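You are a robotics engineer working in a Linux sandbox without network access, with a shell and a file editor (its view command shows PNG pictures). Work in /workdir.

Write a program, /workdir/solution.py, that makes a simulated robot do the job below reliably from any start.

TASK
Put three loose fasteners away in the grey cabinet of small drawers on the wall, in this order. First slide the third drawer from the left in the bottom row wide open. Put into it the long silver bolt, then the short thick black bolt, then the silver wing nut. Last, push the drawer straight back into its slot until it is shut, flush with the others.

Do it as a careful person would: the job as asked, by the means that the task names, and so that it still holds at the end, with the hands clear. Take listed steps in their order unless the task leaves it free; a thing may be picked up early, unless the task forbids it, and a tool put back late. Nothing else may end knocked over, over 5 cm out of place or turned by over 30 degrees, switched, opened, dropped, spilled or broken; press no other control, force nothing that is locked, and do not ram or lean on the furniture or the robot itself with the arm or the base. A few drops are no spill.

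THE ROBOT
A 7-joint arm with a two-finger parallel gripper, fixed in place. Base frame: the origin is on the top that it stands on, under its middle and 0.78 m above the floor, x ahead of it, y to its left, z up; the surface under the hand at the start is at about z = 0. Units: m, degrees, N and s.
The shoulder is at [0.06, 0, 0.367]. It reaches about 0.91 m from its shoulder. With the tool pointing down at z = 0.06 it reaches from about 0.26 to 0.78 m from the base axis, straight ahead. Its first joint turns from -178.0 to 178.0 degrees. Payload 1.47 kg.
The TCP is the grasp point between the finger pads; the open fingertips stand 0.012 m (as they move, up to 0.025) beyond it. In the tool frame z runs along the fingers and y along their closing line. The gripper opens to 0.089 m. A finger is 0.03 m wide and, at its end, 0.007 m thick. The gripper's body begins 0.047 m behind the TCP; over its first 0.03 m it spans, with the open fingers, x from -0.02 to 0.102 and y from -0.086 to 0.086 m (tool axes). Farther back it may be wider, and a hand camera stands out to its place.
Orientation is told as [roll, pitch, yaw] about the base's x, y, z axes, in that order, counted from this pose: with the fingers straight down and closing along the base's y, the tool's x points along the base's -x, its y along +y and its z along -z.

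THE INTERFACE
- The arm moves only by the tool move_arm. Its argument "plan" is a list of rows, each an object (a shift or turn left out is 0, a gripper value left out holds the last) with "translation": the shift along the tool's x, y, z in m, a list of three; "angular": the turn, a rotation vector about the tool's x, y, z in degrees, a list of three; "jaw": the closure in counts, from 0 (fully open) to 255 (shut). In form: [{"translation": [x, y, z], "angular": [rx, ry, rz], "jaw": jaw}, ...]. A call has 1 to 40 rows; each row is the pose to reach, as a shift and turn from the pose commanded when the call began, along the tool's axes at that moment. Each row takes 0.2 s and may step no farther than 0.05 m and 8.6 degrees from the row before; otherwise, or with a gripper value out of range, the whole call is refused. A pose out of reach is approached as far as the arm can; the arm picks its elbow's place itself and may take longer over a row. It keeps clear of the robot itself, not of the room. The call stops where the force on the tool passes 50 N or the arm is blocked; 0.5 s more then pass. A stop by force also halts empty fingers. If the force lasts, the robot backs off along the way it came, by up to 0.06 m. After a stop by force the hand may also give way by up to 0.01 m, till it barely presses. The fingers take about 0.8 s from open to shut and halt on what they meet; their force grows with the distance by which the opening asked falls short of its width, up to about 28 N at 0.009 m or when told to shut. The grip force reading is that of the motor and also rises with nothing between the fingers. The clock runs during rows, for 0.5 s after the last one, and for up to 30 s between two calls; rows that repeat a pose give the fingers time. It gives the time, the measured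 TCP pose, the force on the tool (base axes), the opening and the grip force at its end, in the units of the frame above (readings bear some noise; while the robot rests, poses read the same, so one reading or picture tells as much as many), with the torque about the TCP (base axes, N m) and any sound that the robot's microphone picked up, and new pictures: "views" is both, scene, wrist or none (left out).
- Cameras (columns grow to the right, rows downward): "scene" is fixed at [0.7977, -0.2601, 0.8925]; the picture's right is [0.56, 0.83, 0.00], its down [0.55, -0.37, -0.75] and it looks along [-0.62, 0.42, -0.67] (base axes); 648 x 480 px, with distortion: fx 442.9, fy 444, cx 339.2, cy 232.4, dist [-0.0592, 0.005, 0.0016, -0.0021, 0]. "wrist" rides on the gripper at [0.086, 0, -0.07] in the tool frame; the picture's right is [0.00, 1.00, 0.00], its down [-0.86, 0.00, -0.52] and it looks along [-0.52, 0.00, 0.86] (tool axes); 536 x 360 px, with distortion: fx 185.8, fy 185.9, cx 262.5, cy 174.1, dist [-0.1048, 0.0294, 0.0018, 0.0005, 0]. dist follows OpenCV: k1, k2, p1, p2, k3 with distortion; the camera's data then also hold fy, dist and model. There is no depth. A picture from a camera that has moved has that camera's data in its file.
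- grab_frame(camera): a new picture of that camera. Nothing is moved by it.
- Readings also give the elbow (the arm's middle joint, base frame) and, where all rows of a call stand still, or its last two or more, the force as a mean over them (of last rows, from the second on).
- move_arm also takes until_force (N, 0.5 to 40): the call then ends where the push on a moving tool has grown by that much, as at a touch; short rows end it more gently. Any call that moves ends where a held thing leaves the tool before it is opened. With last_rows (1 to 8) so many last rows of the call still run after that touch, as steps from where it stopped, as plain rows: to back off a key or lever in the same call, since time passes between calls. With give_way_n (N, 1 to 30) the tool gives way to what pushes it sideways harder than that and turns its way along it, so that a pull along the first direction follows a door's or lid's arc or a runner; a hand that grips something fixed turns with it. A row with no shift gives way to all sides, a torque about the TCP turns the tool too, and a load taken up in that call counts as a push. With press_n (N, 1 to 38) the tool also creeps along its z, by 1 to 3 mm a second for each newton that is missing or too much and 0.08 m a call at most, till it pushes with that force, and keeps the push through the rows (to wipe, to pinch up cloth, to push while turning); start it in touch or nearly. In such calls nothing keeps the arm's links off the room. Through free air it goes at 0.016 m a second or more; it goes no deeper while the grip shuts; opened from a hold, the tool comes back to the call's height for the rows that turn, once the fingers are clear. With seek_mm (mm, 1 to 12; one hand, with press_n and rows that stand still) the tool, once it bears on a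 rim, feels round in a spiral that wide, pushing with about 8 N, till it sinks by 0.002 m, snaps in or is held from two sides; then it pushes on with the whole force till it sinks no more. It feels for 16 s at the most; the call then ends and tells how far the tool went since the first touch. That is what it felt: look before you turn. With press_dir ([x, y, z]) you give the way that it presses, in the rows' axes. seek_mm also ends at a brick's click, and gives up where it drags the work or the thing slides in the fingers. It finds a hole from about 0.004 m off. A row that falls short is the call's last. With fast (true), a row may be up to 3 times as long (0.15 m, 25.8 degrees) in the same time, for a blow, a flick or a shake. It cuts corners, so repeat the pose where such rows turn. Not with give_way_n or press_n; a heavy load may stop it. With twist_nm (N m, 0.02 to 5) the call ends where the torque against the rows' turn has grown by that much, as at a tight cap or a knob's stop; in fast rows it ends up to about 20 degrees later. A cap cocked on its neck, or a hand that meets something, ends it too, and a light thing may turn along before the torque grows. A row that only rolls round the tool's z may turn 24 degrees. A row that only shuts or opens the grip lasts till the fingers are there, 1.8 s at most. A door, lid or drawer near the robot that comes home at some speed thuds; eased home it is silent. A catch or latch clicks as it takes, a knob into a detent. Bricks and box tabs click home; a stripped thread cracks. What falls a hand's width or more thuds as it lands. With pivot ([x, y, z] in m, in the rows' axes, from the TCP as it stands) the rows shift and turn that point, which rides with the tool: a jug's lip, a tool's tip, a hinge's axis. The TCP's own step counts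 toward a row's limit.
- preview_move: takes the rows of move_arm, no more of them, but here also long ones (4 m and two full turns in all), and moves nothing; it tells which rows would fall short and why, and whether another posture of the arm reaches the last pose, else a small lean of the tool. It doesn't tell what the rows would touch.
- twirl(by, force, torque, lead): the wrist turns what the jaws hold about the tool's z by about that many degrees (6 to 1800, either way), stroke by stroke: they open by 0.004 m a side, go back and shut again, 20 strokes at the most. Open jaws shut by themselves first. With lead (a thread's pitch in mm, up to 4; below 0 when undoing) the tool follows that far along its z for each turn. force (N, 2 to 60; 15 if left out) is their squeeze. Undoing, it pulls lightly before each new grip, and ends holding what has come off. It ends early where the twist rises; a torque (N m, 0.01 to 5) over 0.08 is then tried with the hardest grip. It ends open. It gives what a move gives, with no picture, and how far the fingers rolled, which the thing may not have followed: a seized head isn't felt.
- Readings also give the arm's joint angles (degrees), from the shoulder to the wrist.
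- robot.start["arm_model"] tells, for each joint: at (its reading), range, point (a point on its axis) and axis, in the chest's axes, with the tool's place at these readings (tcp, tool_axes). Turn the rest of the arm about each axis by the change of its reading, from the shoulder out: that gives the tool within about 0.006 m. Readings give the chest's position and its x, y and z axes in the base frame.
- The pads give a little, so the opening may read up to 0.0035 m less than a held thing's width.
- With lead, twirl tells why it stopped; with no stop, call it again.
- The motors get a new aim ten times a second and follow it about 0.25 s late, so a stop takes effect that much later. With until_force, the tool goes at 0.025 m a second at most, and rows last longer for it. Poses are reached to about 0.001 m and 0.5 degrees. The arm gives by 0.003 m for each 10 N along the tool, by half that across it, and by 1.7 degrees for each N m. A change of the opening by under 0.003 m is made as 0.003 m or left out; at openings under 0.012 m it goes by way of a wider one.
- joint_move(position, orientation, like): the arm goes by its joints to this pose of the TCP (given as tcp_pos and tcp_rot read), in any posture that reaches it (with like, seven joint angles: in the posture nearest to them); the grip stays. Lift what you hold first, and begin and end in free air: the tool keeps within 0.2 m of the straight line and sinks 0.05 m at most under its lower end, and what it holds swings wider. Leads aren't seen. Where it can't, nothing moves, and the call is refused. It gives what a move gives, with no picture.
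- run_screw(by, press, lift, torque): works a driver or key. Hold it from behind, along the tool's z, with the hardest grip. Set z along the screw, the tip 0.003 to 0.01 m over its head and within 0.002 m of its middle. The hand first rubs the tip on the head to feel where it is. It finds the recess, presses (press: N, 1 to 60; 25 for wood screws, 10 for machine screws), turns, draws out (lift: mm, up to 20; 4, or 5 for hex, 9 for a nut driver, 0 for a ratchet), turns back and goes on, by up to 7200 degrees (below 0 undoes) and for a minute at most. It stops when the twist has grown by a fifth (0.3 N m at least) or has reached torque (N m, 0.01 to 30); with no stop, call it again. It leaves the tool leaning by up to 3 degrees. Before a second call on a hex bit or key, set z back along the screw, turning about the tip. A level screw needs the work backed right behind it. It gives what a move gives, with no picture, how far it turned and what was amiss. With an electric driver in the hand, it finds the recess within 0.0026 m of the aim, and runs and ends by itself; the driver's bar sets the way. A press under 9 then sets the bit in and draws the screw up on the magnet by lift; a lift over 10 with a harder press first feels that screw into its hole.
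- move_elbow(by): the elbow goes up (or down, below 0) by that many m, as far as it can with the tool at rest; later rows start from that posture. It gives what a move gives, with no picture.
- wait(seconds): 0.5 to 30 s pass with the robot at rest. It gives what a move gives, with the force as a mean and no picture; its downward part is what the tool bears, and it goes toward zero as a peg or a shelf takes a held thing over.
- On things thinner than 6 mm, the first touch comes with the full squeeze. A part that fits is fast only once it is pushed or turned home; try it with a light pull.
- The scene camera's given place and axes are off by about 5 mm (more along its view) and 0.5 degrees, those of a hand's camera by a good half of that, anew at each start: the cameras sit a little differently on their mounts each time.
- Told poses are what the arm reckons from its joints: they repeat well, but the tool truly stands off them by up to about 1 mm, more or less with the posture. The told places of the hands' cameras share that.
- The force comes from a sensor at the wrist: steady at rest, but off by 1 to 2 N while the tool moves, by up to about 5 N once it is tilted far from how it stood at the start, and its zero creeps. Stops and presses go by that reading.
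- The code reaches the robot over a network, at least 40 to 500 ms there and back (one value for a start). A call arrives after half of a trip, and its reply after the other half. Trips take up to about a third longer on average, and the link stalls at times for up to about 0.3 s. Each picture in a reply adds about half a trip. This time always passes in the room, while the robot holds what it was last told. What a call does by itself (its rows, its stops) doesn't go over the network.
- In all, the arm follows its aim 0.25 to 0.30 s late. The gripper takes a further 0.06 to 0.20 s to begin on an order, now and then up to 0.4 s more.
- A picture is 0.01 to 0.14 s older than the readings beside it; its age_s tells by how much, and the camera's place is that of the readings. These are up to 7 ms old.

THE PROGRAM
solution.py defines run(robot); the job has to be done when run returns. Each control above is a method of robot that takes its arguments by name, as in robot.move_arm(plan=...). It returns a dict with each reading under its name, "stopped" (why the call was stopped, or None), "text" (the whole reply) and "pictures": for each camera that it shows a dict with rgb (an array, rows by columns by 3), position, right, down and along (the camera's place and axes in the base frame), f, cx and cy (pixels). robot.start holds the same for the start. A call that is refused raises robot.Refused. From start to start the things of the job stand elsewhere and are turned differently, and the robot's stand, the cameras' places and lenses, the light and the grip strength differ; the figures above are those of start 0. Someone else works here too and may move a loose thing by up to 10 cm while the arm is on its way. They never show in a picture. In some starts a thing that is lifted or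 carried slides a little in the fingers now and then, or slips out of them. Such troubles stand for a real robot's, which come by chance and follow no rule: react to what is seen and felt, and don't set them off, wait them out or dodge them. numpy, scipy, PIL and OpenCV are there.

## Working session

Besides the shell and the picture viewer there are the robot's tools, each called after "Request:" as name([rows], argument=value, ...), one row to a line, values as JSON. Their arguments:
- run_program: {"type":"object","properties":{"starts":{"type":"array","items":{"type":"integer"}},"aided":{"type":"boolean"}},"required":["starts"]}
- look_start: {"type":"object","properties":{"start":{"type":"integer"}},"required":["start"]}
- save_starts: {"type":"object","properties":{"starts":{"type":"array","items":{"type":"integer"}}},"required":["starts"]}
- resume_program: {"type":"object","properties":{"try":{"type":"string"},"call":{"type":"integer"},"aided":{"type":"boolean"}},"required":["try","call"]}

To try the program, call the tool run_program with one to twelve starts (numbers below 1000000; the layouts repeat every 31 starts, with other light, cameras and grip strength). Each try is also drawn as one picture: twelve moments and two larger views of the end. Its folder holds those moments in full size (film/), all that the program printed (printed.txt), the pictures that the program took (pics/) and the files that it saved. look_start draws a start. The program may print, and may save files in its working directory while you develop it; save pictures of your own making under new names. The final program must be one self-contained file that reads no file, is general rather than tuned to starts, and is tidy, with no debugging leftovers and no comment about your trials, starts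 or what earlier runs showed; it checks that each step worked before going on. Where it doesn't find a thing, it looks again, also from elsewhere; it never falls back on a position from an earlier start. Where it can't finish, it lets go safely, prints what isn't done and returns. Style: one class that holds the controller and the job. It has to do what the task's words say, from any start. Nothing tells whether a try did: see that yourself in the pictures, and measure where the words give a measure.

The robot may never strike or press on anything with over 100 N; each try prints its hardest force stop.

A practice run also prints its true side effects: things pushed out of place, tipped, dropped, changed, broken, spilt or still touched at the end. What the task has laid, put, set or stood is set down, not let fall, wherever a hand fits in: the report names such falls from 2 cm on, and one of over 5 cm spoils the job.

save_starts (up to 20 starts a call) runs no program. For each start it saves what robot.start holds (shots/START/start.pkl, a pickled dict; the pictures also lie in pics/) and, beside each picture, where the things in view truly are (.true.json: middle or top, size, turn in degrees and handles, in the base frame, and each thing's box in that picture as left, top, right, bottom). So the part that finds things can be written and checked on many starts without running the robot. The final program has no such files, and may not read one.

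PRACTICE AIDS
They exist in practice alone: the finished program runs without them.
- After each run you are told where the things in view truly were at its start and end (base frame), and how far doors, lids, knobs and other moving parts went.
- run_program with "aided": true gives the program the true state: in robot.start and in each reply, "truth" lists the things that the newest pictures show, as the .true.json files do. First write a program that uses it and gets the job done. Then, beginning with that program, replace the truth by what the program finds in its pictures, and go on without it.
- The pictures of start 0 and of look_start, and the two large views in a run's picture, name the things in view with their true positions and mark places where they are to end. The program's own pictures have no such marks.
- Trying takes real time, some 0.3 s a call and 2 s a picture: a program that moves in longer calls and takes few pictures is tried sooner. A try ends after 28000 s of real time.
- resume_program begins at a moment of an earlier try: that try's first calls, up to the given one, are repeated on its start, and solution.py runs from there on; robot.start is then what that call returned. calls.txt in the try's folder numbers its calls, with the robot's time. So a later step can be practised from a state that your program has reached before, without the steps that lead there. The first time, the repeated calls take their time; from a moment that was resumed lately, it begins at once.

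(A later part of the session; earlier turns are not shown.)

View /workdir/v/scene0.png

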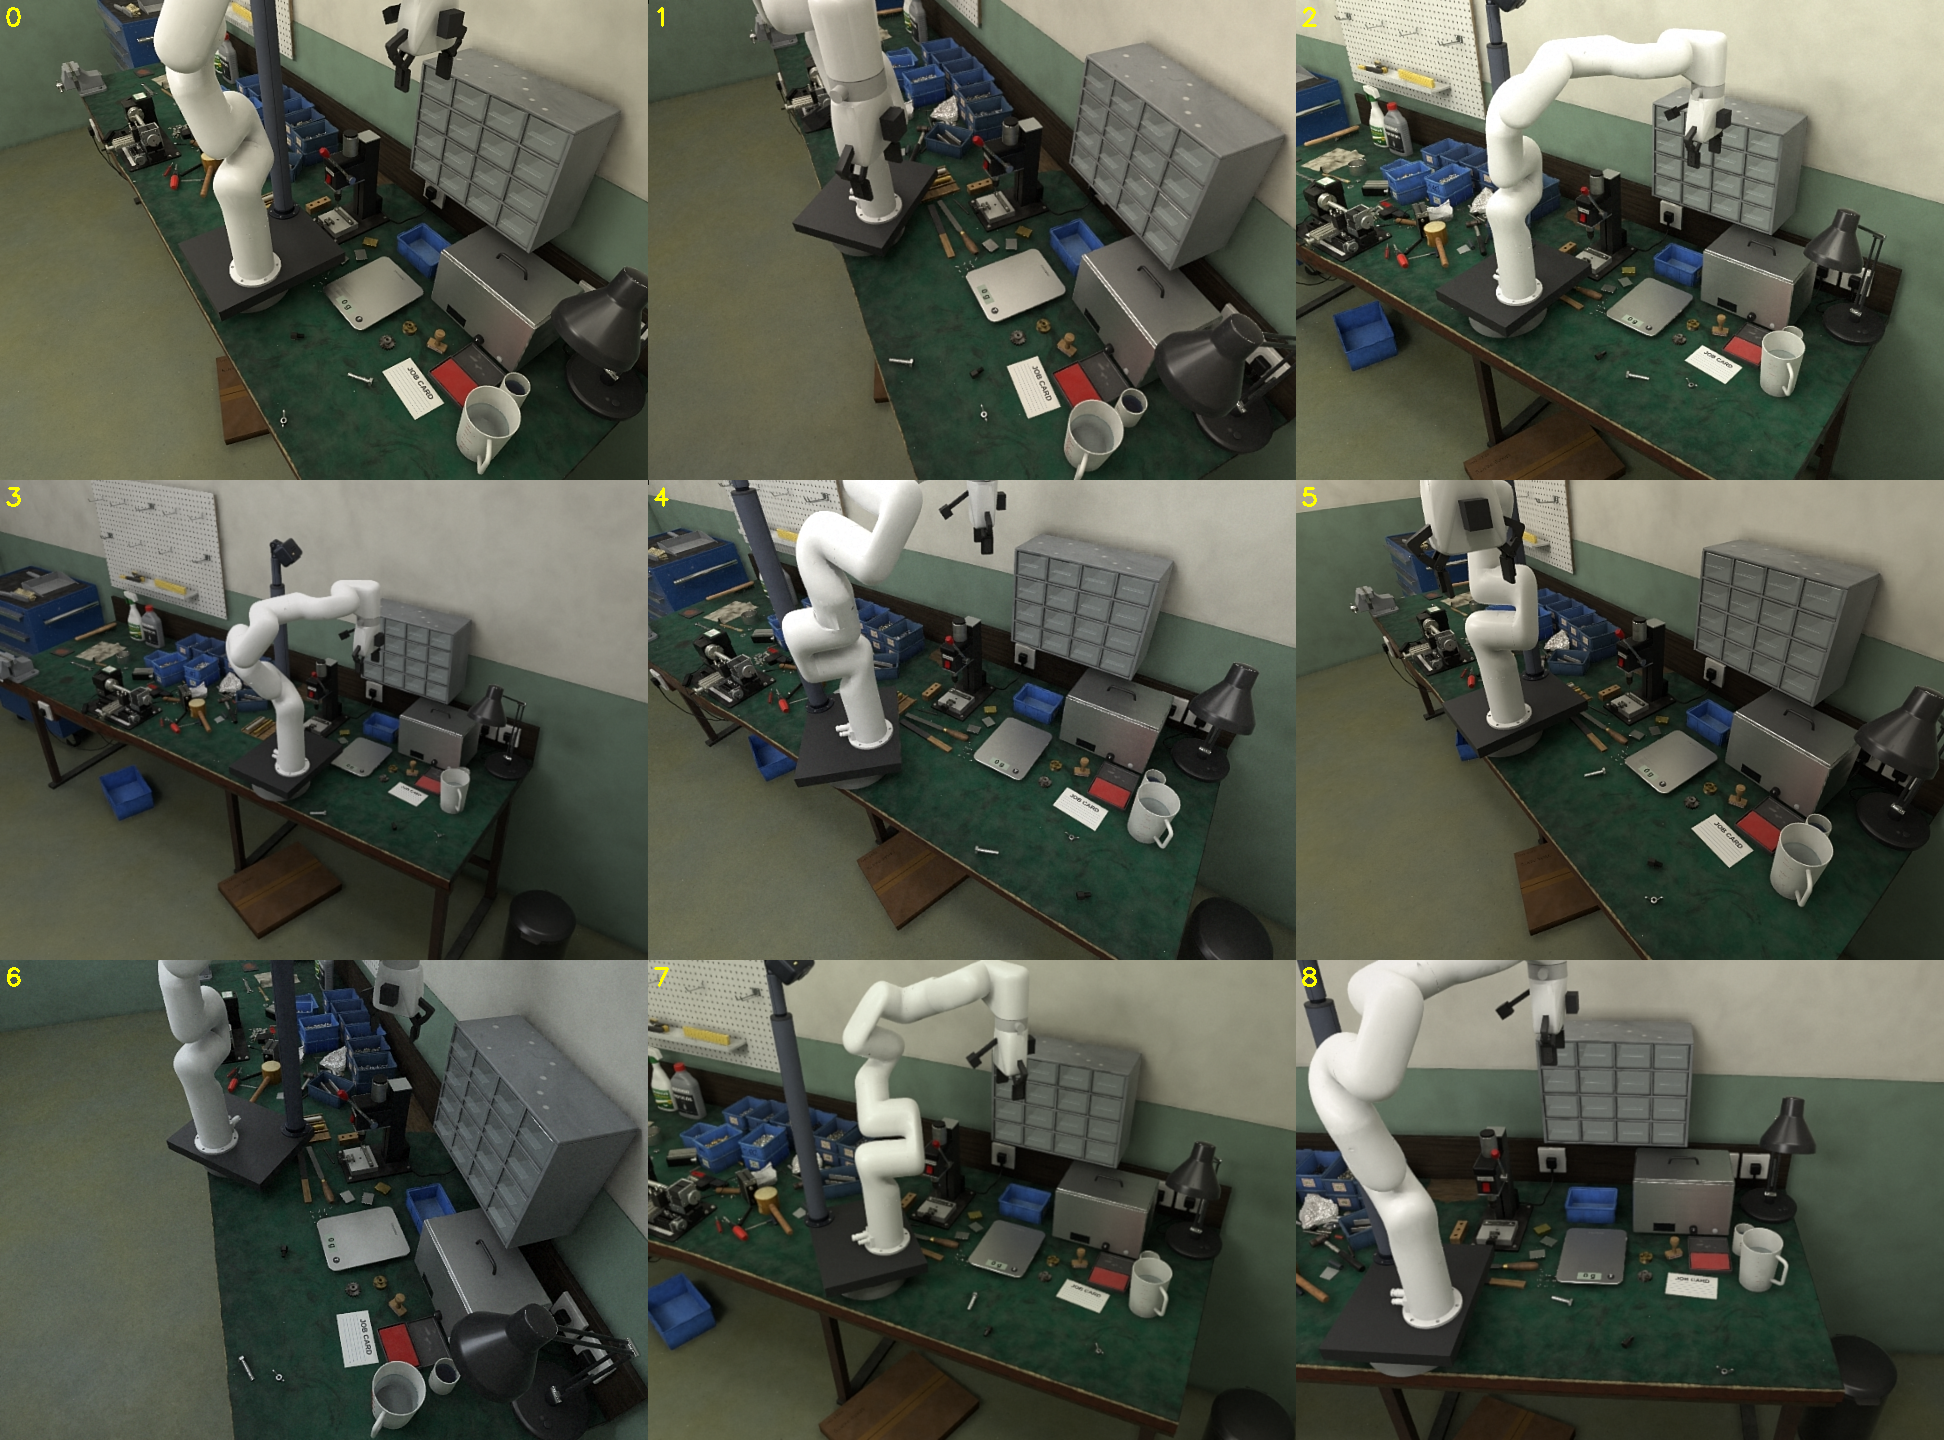

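View /workdir/v/wrist0.png

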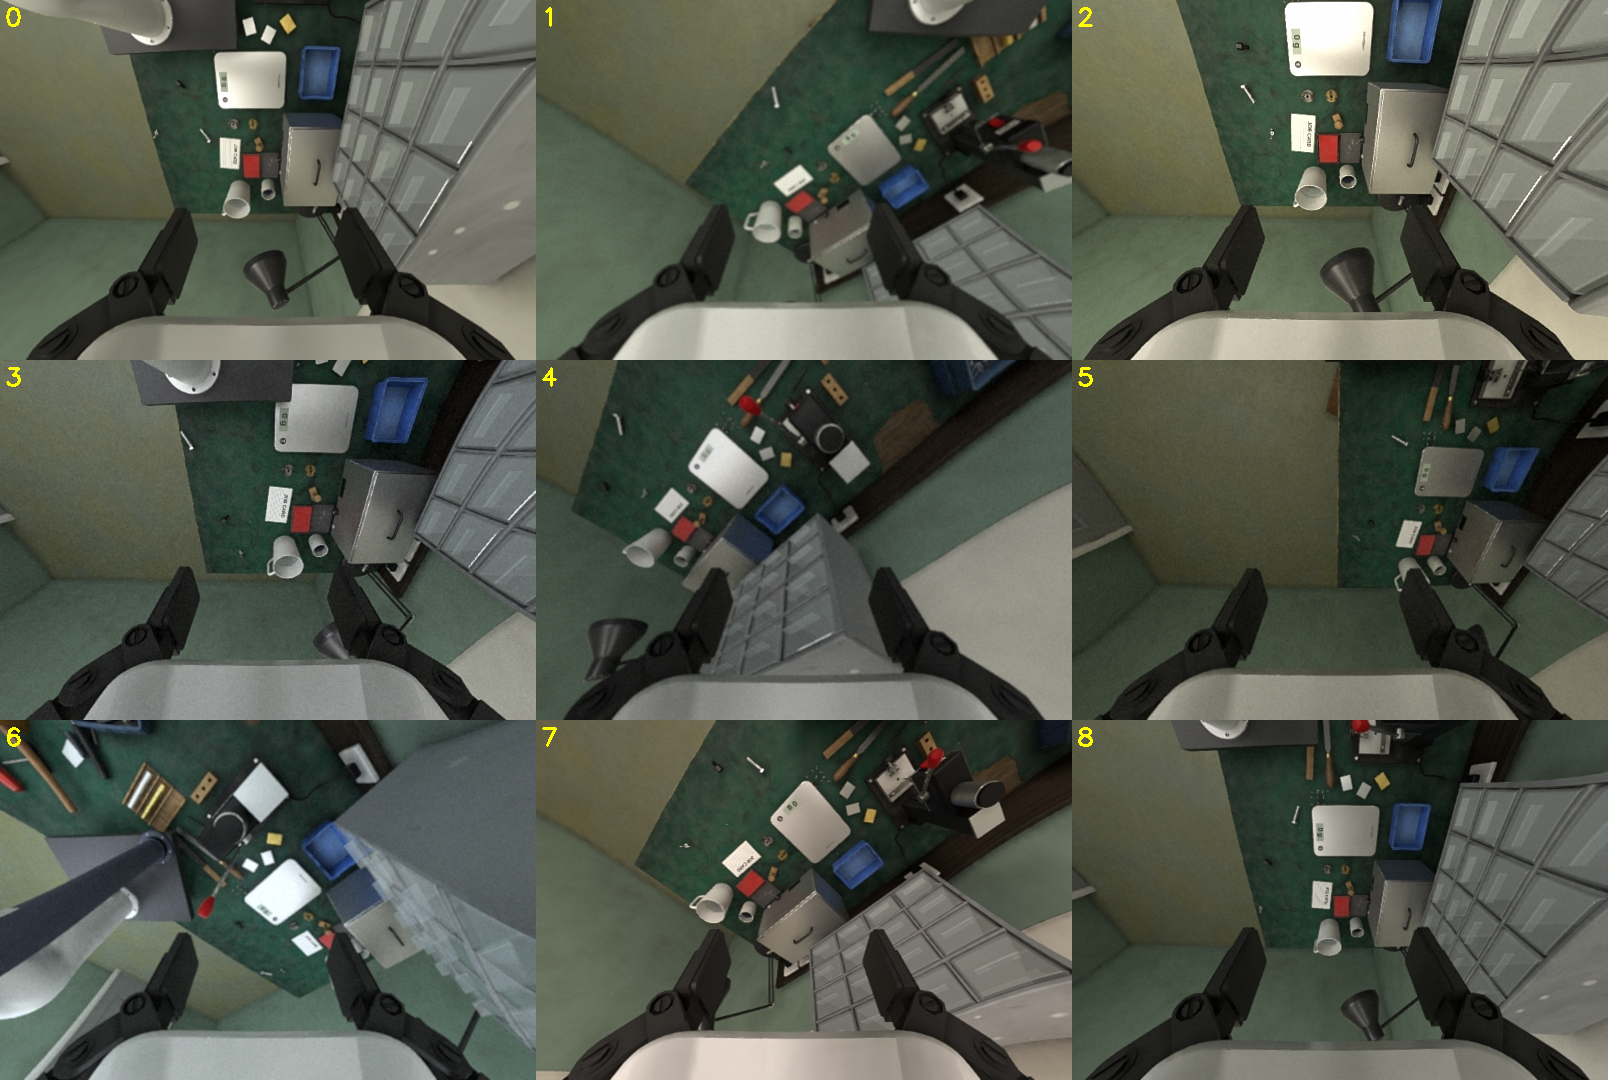

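View /workdir/v/scene1.png

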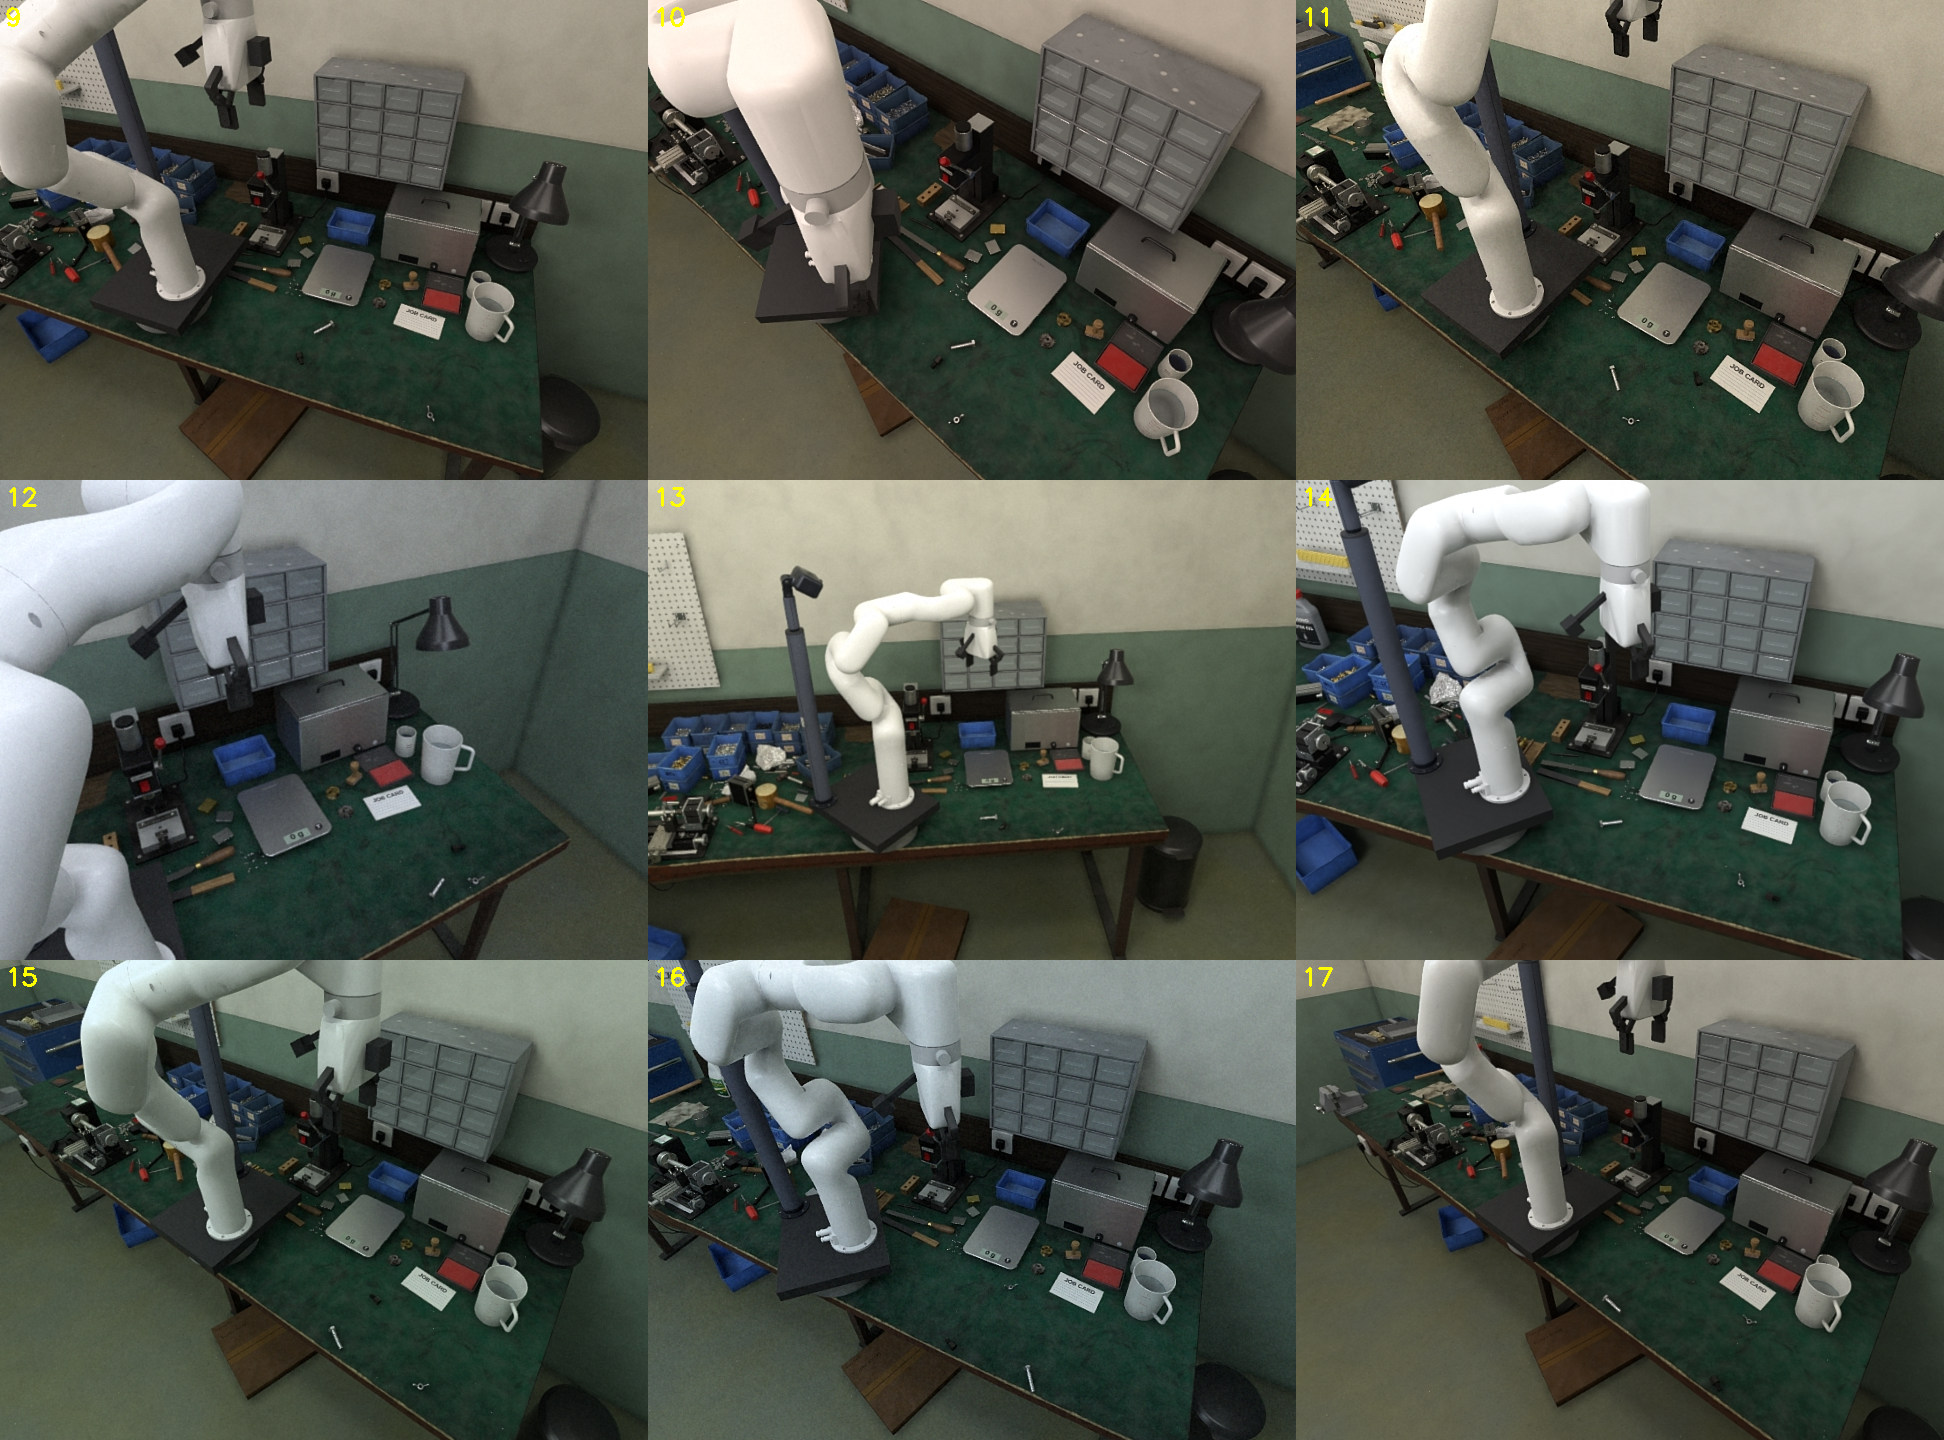

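View /workdir/v/scene2.png

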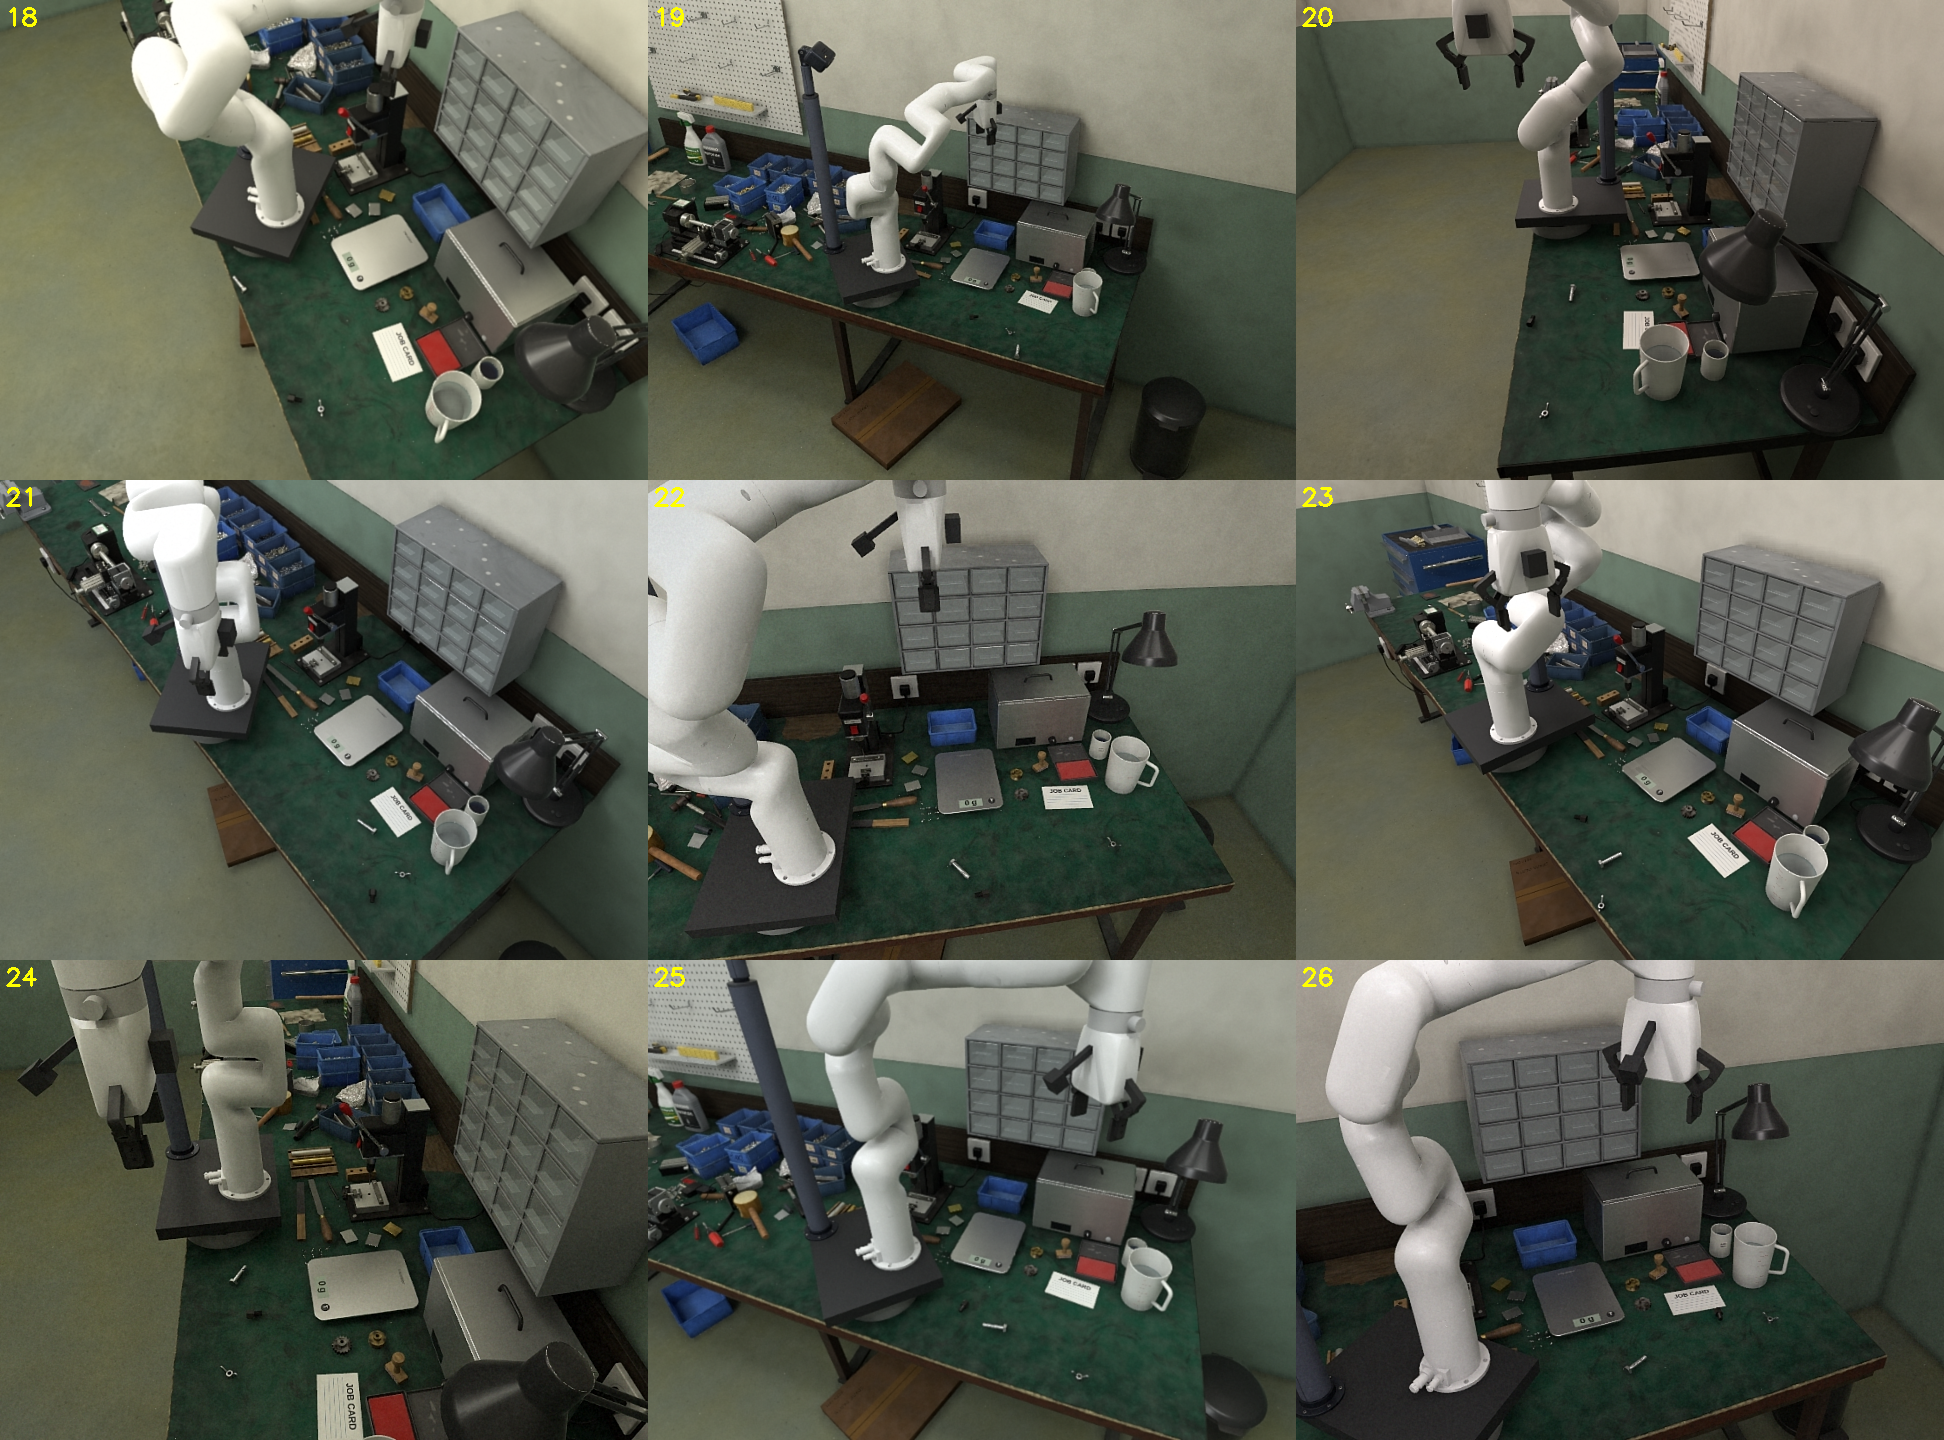

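View /workdir/v/scene3.png

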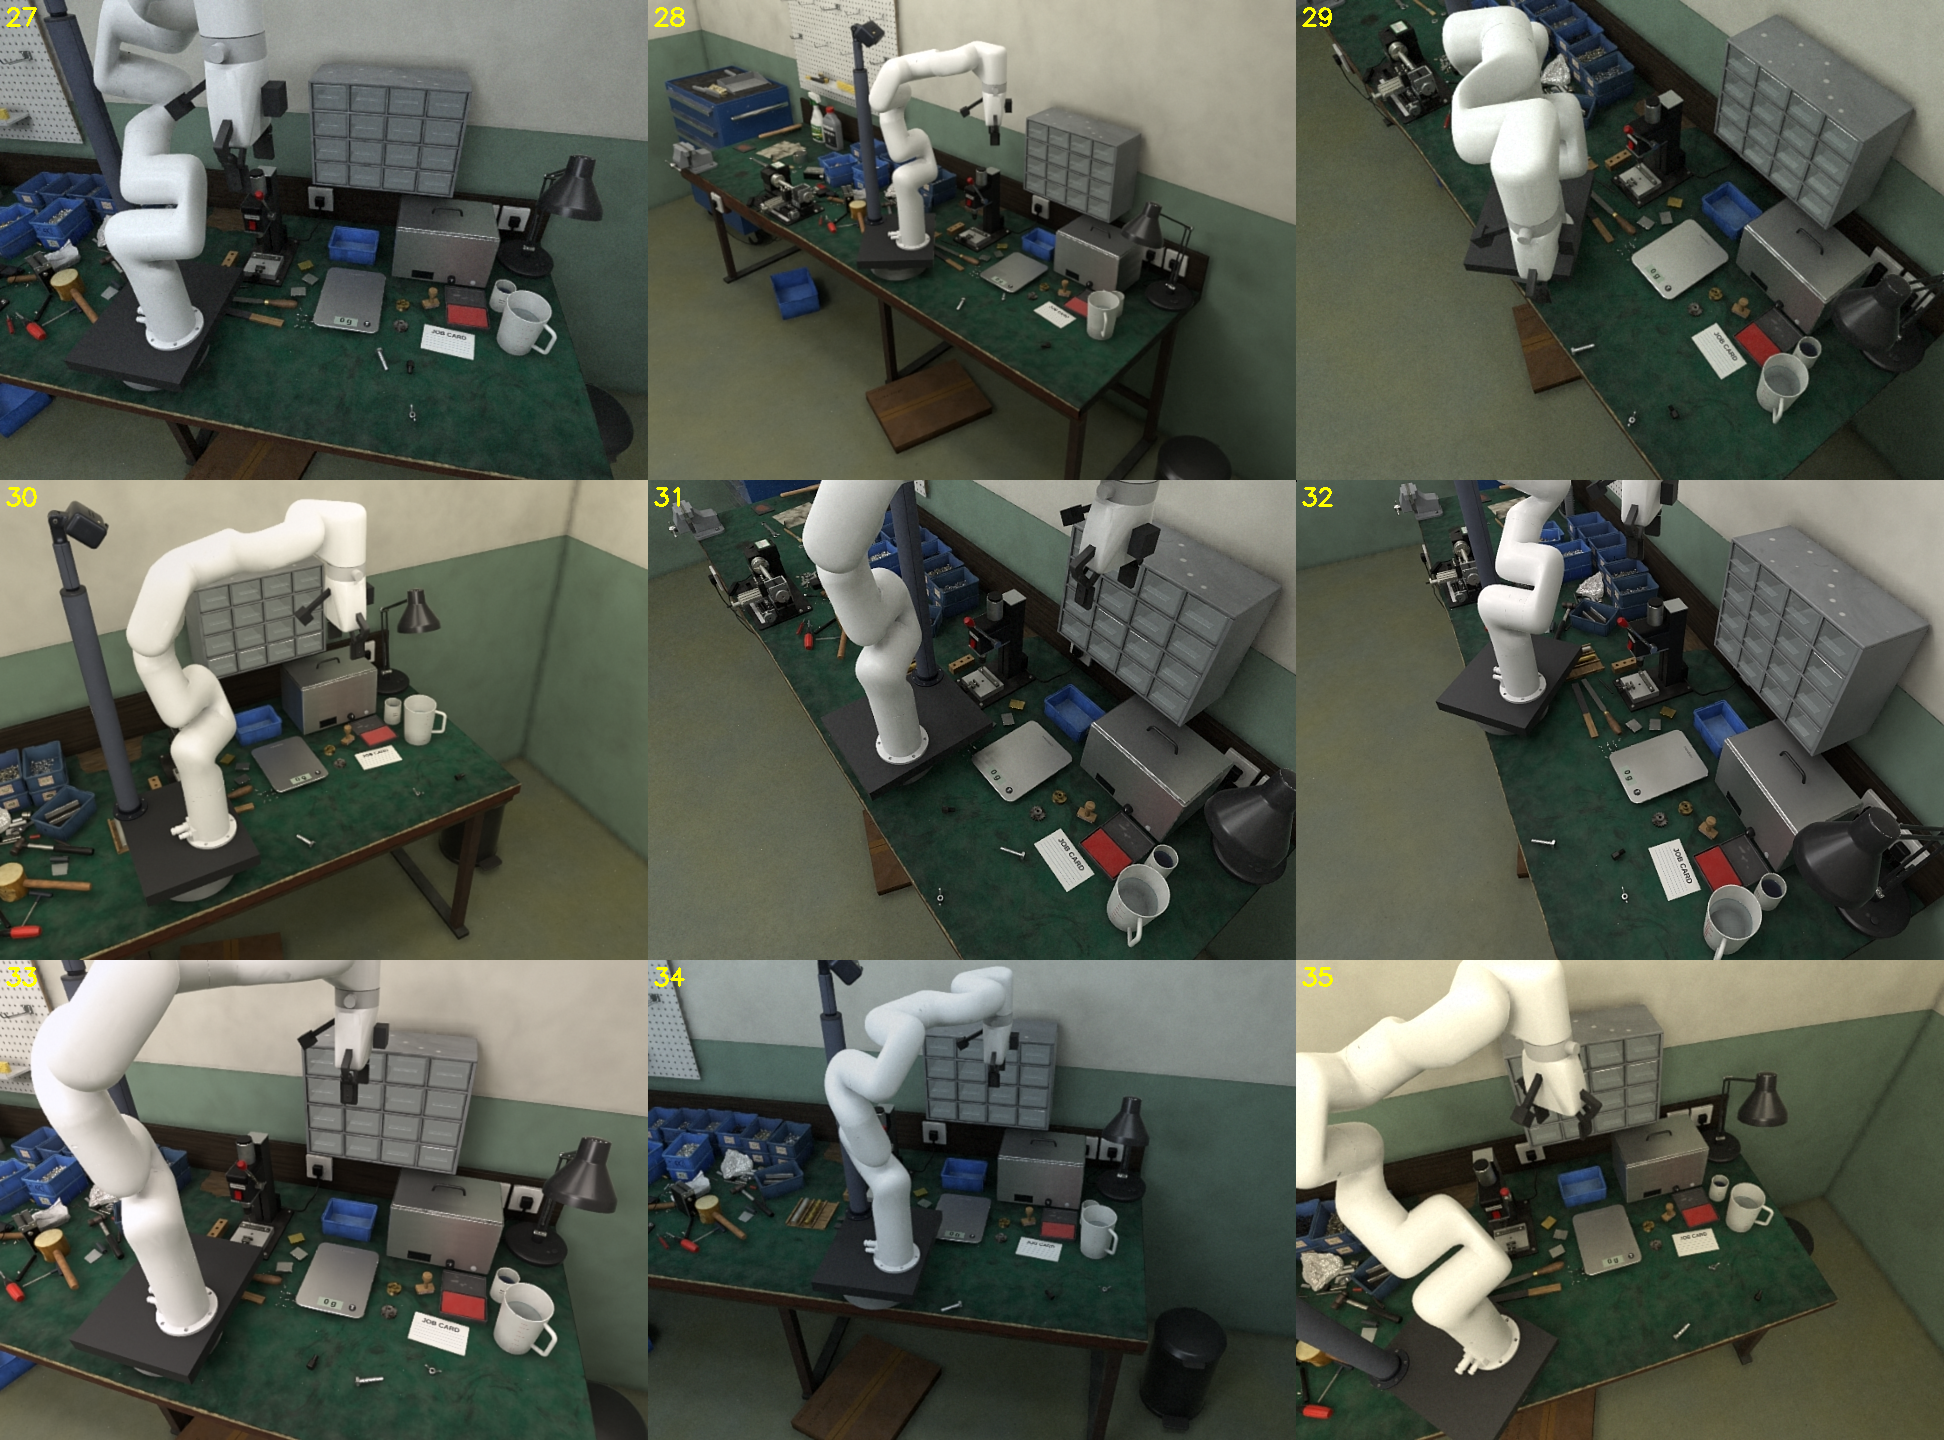

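```bash
cd /workdir; cat > summ2.py <<'E'
import pickle,json,sys,glob,os
import numpy as np
np.set_printoptions(precision=3,suppress=True)
for i in range(31):
    s=pickle.load(open(f'shots/{i}/start.pkl','rb'))
    t={}
    for c in ('scene','wrist'):
        for th in json.load(open(f'shots/{i}/pics/000_{c}.true.json'))['things']: t[th['name']]=th
    d=t.get('bottom third small parts cabinet drawer')
    Y=-np.array(d['axis'][:2]);Y/=np.linalg.norm(Y);X=np.array([Y[1],-Y[0]])
    o=np.array(d['handles'][0][:2])
    f=lambda p: np.array([(np.array(p[:2])-o)@X,(np.array(p[:2])-o)@Y])
    print(i,'yaw',round(np.degrees(np.arctan2(X[1],X[0]))),'sh',f([0.06,0]),'d %.2f'%np.linalg.norm(f([0.06,0])),'tcp',f(s['tcp_pos']),s['tcp_pos'][2],[ (f(t[n]['centre']).round(3).tolist(), round(float(np.hypot(t[n]['centre'][0]-.06,t[n]['centre'][1])),2)) for n in ('bolt','black bolt','wing nut') if n in t], s['joint angles'])
E
python3 summ2.py
```

```text
0 yaw 0 sh [-0.258 -0.468] d 0.53 tcp [-0.05  -0.182] 0.5909 [([0.087, -0.396], 0.35), ([-0.087, -0.454], 0.17), ([0.076, -0.583], 0.35)] [46.0, -15.6, 6.0, 88.5, 1.7, 107.0, -127.8]
1 yaw -45 sh [-0.426 -0.476] d 0.64 tcp [-0.059 -0.509] 0.5093 [([-0.013, -0.559], 0.42), ([0.086, -0.412], 0.52), ([0.179, -0.439], 0.61)] [-28.8, -19.9, -16.4, 105.9, -5.5, 93.3, 135.4]
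2 yaw 0 sh [-0.358 -0.468] d 0.59 tcp [ 0.049 -0.21 ] 0.5187 [([0.037, -0.467], 0.4), ([-0.087, -0.458], 0.27), ([0.161, -0.413], 0.52)] [16.9, 4.1, 16.5, 80.6, -1.2, 95.4, -146.7]
3 yaw 0 sh [-0.208 -0.518] d 0.56 tcp [ 0.015 -0.367] 0.5212 [([-0.044, -0.588], 0.18), ([0.213, -0.498], 0.42), ([0.365, -0.452], 0.58)] [52.6, -37.4, -10.6, 116.6, -6.5, 100.3, -137.1]
4 yaw -45 sh [-0.426 -0.476] d 0.64 tcp [-0.286 -0.093] 0.5523 [([0.023, -0.557], 0.46), ([0.267, -0.53], 0.7), ([0.182, -0.41], 0.61)] [99.3, -20.5, -56.5, 88.4, -17.4, 102.6, -139.4]
5 yaw 0 sh [-0.458 -0.518] d 0.69 tcp [-0.142 -0.625] 0.5881 [([-0.194, -0.414], 0.28), ([0.116, -0.475], 0.58), ([0.176, -0.533], 0.63)] [-45.3, -20.7, 18.3, 92.2, 6.7, 107.4, 153.8]
6 yaw 45 sh [-0.476 -0.561] d 0.74 tcp [-0.307 -0.106] 0.4798 [([0.177, -0.566], 0.65), ([-0.103, -0.434], 0.39), ([0.213, -0.501], 0.69)] [103.0, 2.4, 11.9, 89.0, -0.5, 88.6, -64.9]
7 yaw -45 sh [-0.376 -0.426] d 0.57 tcp [-0.08  -0.271] 0.5617 [([-0.1, -0.462], 0.28), ([-0.019, -0.542], 0.38), ([0.259, -0.488], 0.64)] [-102.5, -44.0, 43.4, 96.4, 31.8, 114.9, 126.3]
8 yaw 0 sh [-0.408 -0.518] d 0.66 tcp [-0.15 -0.26] 0.5887 [([-0.15, -0.386], 0.29), ([0.017, -0.508], 0.43), ([0.228, -0.58], 0.64)] [38.9, -13.6, 4.8, 87.1, 1.1, 106.5, -136.2]
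9 yaw 0 sh [-0.459 -0.468] d 0.66 tcp [-0.199 -0.443] 0.6073 [([-0.075, -0.42], 0.39), ([-0.098, -0.526], 0.37), ([0.233, -0.567], 0.7)] [72.7, -40.8, -29.6, 94.5, -21.8, 120.5, -142.2]
10 yaw -45 sh [-0.426 -0.476] d 0.64 tcp [-0.082 -0.581] 0.5781 [([-0.1, -0.425], 0.33), ([-0.119, -0.498], 0.31), ([0.002, -0.561], 0.44)] [-66.3, -15.5, 3.2, 90.9, 0.9, 104.7, 117.0]
11 yaw 0 sh [-0.359 -0.468] d 0.59 tcp [-0.25  -0.132] 0.6091 [([-0.077, -0.468], 0.28), ([0.076, -0.362], 0.45), ([0.007, -0.526], 0.37)] [62.5, -13.6, 7.3, 83.1, 1.8, 110.3, -109.9]
12 yaw 0 sh [-0.458 -0.518] d 0.69 tcp [-0.214 -0.418] 0.528 [([0.112, -0.566], 0.57), ([0.22, -0.507], 0.68), ([0.196, -0.591], 0.66)] [64.7, -42.0, -22.5, 114.8, -15.3, 104.7, -136.3]
13 yaw -45 sh [-0.426 -0.476] d 0.64 tcp [-0.127 -0.383] 0.5232 [([-0.117, -0.499], 0.31), ([-0.074, -0.551], 0.36), ([0.105, -0.592], 0.54)] [-39.3, -28.7, 7.6, 111.1, 3.8, 97.4, 147.9]
14 yaw -45 sh [-0.476 -0.476] d 0.67 tcp [-0.128 -0.547] 0.5805 [([-0.215, -0.434], 0.26), ([0.202, -0.525], 0.68), ([0.127, -0.507], 0.6)] [-59.8, -16.2, 2.4, 91.0, 0.7, 105.2, 122.7]
15 yaw 0 sh [-0.359 -0.518] d 0.63 tcp [ 0.02  -0.489] 0.5734 [([0.051, -0.576], 0.41), ([0.068, -0.429], 0.44), ([0.269, -0.559], 0.63)] [86.7, -30.1, -52.9, 87.2, -25.2, 110.0, -151.3]
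16 yaw -45 sh [-0.426 -0.476] d 0.64 tcp [-0.111 -0.473] 0.5035 [([0.137, -0.585], 0.57), ([-0.065, -0.59], 0.38), ([0.001, -0.379], 0.44)] [-41.7, -29.0, -1.9, 114.9, -0.9, 94.2, 136.5]
17 yaw 0 sh [-0.358 -0.518] d 0.63 tcp [-0.122 -0.396] 0.5956 [([-0.068, -0.581], 0.3), ([0.238, -0.59], 0.6), ([0.22, -0.408], 0.59)] [63.2, -33.3, -18.7, 98.6, -11.0, 112.9, -136.9]
18 yaw -45 sh [-0.276 -0.426] d 0.51 tcp [-0.187 -0.176] 0.5024 [([-0.164, -0.593], 0.2), ([0.165, -0.576], 0.47), ([0.209, -0.532], 0.5)] [61.0, -42.5, -19.9, 120.7, -13.6, 99.8, -136.4]
19 yaw -45 sh [-0.376 -0.426] d 0.57 tcp [-0.121 -0.114] 0.518 [([0.183, -0.579], 0.58), ([-0.014, -0.479], 0.37), ([0.13, -0.506], 0.51)] [87.2, -31.3, -56.4, 96.6, -26.0, 100.7, -150.1]
20 yaw 0 sh [-0.308 -0.518] d 0.60 tcp [ 0.081 -0.584] 0.5851 [([0.023, -0.479], 0.33), ([0.116, -0.578], 0.43), ([0.383, -0.529], 0.69)] [-116.9, -43.5, 54.5, 78.9, 41.5, 122.1, 133.7]
21 yaw -45 sh [-0.375 -0.476] d 0.61 tcp [-0.073 -0.608] 0.5608 [([0.154, -0.402], 0.53), ([0.303, -0.51], 0.68), ([0.308, -0.417], 0.69)] [-75.2, -22.7, 4.5, 100.0, 1.8, 102.5, 109.3]
22 yaw 0 sh [-0.459 -0.468] d 0.66 tcp [-0.155 -0.325] 0.5964 [([-0.139, -0.485], 0.32), ([-0.098, -0.55], 0.37), ([0.234, -0.473], 0.69)] [77.0, -23.9, -33.8, 89.1, -13.9, 110.5, -139.5]
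23 yaw 0 sh [-0.408 -0.518] d 0.66 tcp [-0.148 -0.538] 0.5221 [([0.035, -0.521], 0.44), ([-0.105, -0.507], 0.3), ([0.111, -0.6], 0.53)] [-86.0, -59.6, 32.8, 113.9, 31.7, 117.2, 127.9]
24 yaw -90 sh [-0.369 -0.458] d 0.59 tcp [ 0.07  -0.531] 0.5276 [([-0.165, -0.485], 0.21), ([-0.054, -0.454], 0.32), ([0.074, -0.504], 0.45)] [-100.8, -3.4, 1.3, 87.7, 0.0, 95.6, 80.5]
25 yaw -45 sh [-0.276 -0.426] d 0.51 tcp [ 0.152 -0.399] 0.5248 [([0.01, -0.488], 0.29), ([-0.081, -0.462], 0.2), ([0.22, -0.548], 0.51)] [-43.0, -6.7, 1.4, 91.6, 0.1, 95.0, 138.5]
26 yaw -45 sh [-0.376 -0.426] d 0.57 tcp [-0.034 -0.54 ] 0.6081 [([-0.033, -0.455], 0.34), ([0.195, -0.383], 0.57), ([0.296, -0.435], 0.67)] [-65.9, -12.1, 1.9, 82.0, 0.5, 110.1, 116.0]
27 yaw 0 sh [-0.458 -0.468] d 0.65 tcp [-0.199 -0.496] 0.5485 [([0.011, -0.399], 0.47), ([0.077, -0.409], 0.54), ([0.088, -0.523], 0.55)] [-76.7, -50.5, 30.7, 109.0, 25.7, 114.9, 135.5]
28 yaw -45 sh [-0.426 -0.426] d 0.60 tcp [-0.101 -0.333] 0.5872 [([-0.105, -0.498], 0.33), ([0.245, -0.466], 0.67)] [-43.4, -19.0, 10.1, 91.9, 3.5, 106.8, 147.2]
29 yaw -45 sh [-0.326 -0.476] d 0.58 tcp [ 0.033 -0.64 ] 0.5326 [([-0.038, -0.577], 0.31), ([0.217, -0.5], 0.54), ([0.176, -0.586], 0.51)] [-73.2, -12.7, 3.0, 96.3, 0.7, 96.3, 109.8]
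30 yaw 0 sh [-0.408 -0.468] d 0.62 tcp [-0.096 -0.59 ] 0.6059 [([-0.18, -0.526], 0.24), ([0.333, -0.51], 0.74), ([0.182, -0.512], 0.59)] [-49.4, -18.7, 19.5, 87.0, 6.5, 110.5, 151.5]
```

Request:
look_start(start=24)

```text
time_s: 0.0
tcp_pos: [-0.013, -0.4386, 0.5276]
tcp_rot: [-0.1, 0.1, 0.1]
contact_force: [0.0, 0.0, 0.0]
torque: [0.0, 0.0, 0.0]
width: 0.0888
gripper_force: 0.0
joint angles: [-100.8, -3.4, 1.3, 87.7, 0.0, 95.6, 80.5]
elbow: [0.0551, -0.0349, 0.6631]
chest position: [-0.0001, -0.0, 0.3671]
chest axes: [[1.0, 0.0, 0.0], [0.0, 1.0, 0.0], [0.0, 0.0, 1.0]]
pictures: runs/003_start24/pics/000_scene.png, runs/003_start24/pics/000_wrist.png
```

```bash
cd /workdir; cat > kin.py <<'E'
import numpy as np
from scipy.spatial.transform import Rotation as Rot
R0=np.diag([-1.,1,-1])
def rpy2R(r): return Rot.from_euler('xyz',r,degrees=True).as_matrix()@R0
def R2rpy(R): return Rot.from_matrix(R@R0).as_euler('xyz',degrees=True)
class Arm:
    def __init__(s,start):
        m=start['arm_model']; c=np.array(start['chest position'])
        s.at=np.radians(m['at']); s.lim=np.radians(m['range'])
        s.pt=np.array(m['point'])+c; s.ax=np.array(m['axis']); s.ax/=np.linalg.norm(s.ax,axis=1)[:,None]
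        s.tcp=np.array(m['tcp'])+c; s.R=Rot.from_matrix(np.array(m['tool_axes']).T).as_matrix()
    def fk(s,q):
        R=np.eye(3);t=np.zeros(3);P=[];A=[]
        Rs=Rot.from_rotvec(s.ax*(q-s.at)[:,None]).as_matrix()
        for i in range(7):
            P.append(R@s.pt[i]+t);A.append(R@s.ax[i])
            t=t+R@(s.pt[i]-Rs[i]@s.pt[i]);R=R@Rs[i]
        return R@s.tcp+t,R@s.R,np.array(P),np.array(A)
    def ik(s,p,R,q,n=60):
        q=q.copy()
        for _ in range(n):
            p0,R0_,P,A=s.fk(q)
            e=np.r_[p-p0,0.3*Rot.from_matrix(R@R0_.T).as_rotvec()]
            if np.linalg.norm(e)<2e-4: return q
            J=np.vstack([np.cross(A,p0-P).T,0.3*A.T])
            d=J.T@np.linalg.solve(J@J.T+4e-4*np.eye(6),e)
            q=np.clip(q+d*min(1,0.4/np.abs(d).max()),s.lim[:,0]+.03,s.lim[:,1]-.03)
        return None
E
python3 - <<'E'
import pickle,numpy as np
from kin import *
np.set_printoptions(precision=4,suppress=True)
s=pickle.load(open('shots/0/start.pkl','rb'))
a=Arm(s)
p,R,P,A=a.fk(np.zeros(7));print(p,R,P,A,sep='\n')
for i in range(0,40,4):
    s2=pickle.load(open(f'shots/{i}/start.pkl','rb'))
    p,R,P,A=a.fk(np.radians(s2['joint angles']));print(p-s2['tcp_pos'],R2rpy(R)-s2['tcp_rot'],P[3]-s2['elbow'])
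    w=s2['pictures']['wrist'];R=rpy2R(s2['tcp_rot']);print('  cam',R.T@(w['position']-s2['tcp_pos']),R.T@w['along'],w['f'],w['cx'],w['cy'],w['dist'],s2['pictures']['scene']['f'])
E
```

```text
[-0.041  -0.      1.2495]
[[-1.     -0.0001 -0.0002]
 [ 0.0001 -1.     -0.    ]
 [-0.0002 -0.      1.    ]]
[[ 0.0601 -0.0001  0.3672]
 [ 0.0601 -0.0001  0.3672]
 [ 0.0601 -0.0001  0.6603]
 [ 0.1126 -0.0001  0.6602]
 [ 0.035  -0.      1.0027]
 [ 0.035  -0.      1.0027]
 [-0.041  -0.      1.0997]]
[[ 0.      0.      1.    ]
 [ 0.0001  1.      0.    ]
 [-0.      0.      1.    ]
 [ 0.      1.     -0.    ]
 [-0.0001  0.      1.    ]
 [ 0.0001  1.      0.    ]
 [-0.0002 -0.      1.    ]]
[-0.0004 -0.0003  0.0001] [ 0.0229 -0.0082 -0.0264] [0.0003 0.0002 0.0004]
  cam [ 0.0872 -0.0006 -0.0684] [-0.5176  0.0001  0.8556] 185.8 262.5 174.1 [-0.1048  0.0294  0.0018  0.0005  0.    ] 442.9
[ 0.0003 -0.0002  0.0001] [ 0.063  -0.0559  0.0079] [ 0.0005 -0.0007 -0.0001]
  cam [ 0.0867 -0.0001 -0.0689] [-0.5172  0.0025  0.8558] 185.8 262.5 174.1 [-0.1048  0.0294  0.0018  0.0005  0.    ] 385.2
[-0.0002  0.0001  0.0001] [-0.0837 -0.0278  0.0732] [0.0003 0.     0.0002]
  cam [ 0.0866 -0.0005 -0.0689] [-0.5174  0.      0.8558] 185.8 262.5 174.1 [-0.1048  0.0294  0.0018  0.0005  0.    ] 570.9
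[0.0002 0.0001 0.0001] [-0.0491 -0.0078 -0.0204] [ 0.     -0.0004  0.0003]
  cam [ 0.0858  0.0005 -0.0689] [-0.5174  0.0001  0.8557] 185.8 262.5 174.1 [-0.1048  0.0294  0.0018  0.0005  0.    ] 449.1
[-0.0002 -0.0002  0.0002] [ 0.0816  0.0637 -0.0295] [-0.     -0.0003 -0.0002]
  cam [ 0.0859 -0.0008 -0.0689] [-0.5171  0.0004  0.856 ] 185.8 262.5 174.1 [-0.1048  0.0294  0.0018  0.0005  0.    ] 387.4
[-0.     -0.0004  0.0002] [-0.0985 -0.0616 -0.0378] [ 0.0005 -0.0004  0.0006]
  cam [ 0.0858 -0.0004 -0.0686] [-0.5174 -0.0017  0.8557] 185.8 262.5 174.1 [-0.1048  0.0294  0.0018  0.0005  0.    ] 427.1
[-0.0001 -0.0001 -0.0003] [ 0.0049  0.0015 -0.1055] [-0.0003  0.0002 -0.0003]
  cam [ 0.0855  0.     -0.0688] [-0.5163 -0.0007  0.8564] 185.8 262.5 174.1 [-0.1048  0.0294  0.0018  0.0005  0.    ] 489.9
[ 0.0002 -0.0001  0.0002] [ 0.0538 -0.0456  0.0684] [ 0.0006 -0.0003  0.0001]
  cam [ 0.0861 -0.001  -0.0685] [-0.5177  0.      0.8556] 185.8 262.5 174.1 [-0.1048  0.0294  0.0018  0.0005  0.    ] 628.1
[0.0002 0.0003 0.0002] [-0.012  -0.0474  0.0864] [ 0.0001 -0.0002  0.0007]
  cam [ 0.0867 -0.0003 -0.0689] [-0.5171 -0.0002  0.856 ] 185.8 262.5 174.1 [-0.1048  0.0294  0.0018  0.0005  0.    ] 458.8
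[ 0.     -0.0001  0.0003] [ 0.0208  0.0452 -0.0056] [ 0.0002 -0.0003 -0.    ]
  cam [ 0.0855 -0.0003 -0.069 ] [-0.517  -0.0004  0.856 ] 185.8 262.5 174.1 [-0.1048  0.0294  0.0018  0.0005  0.    ] 438.6
```

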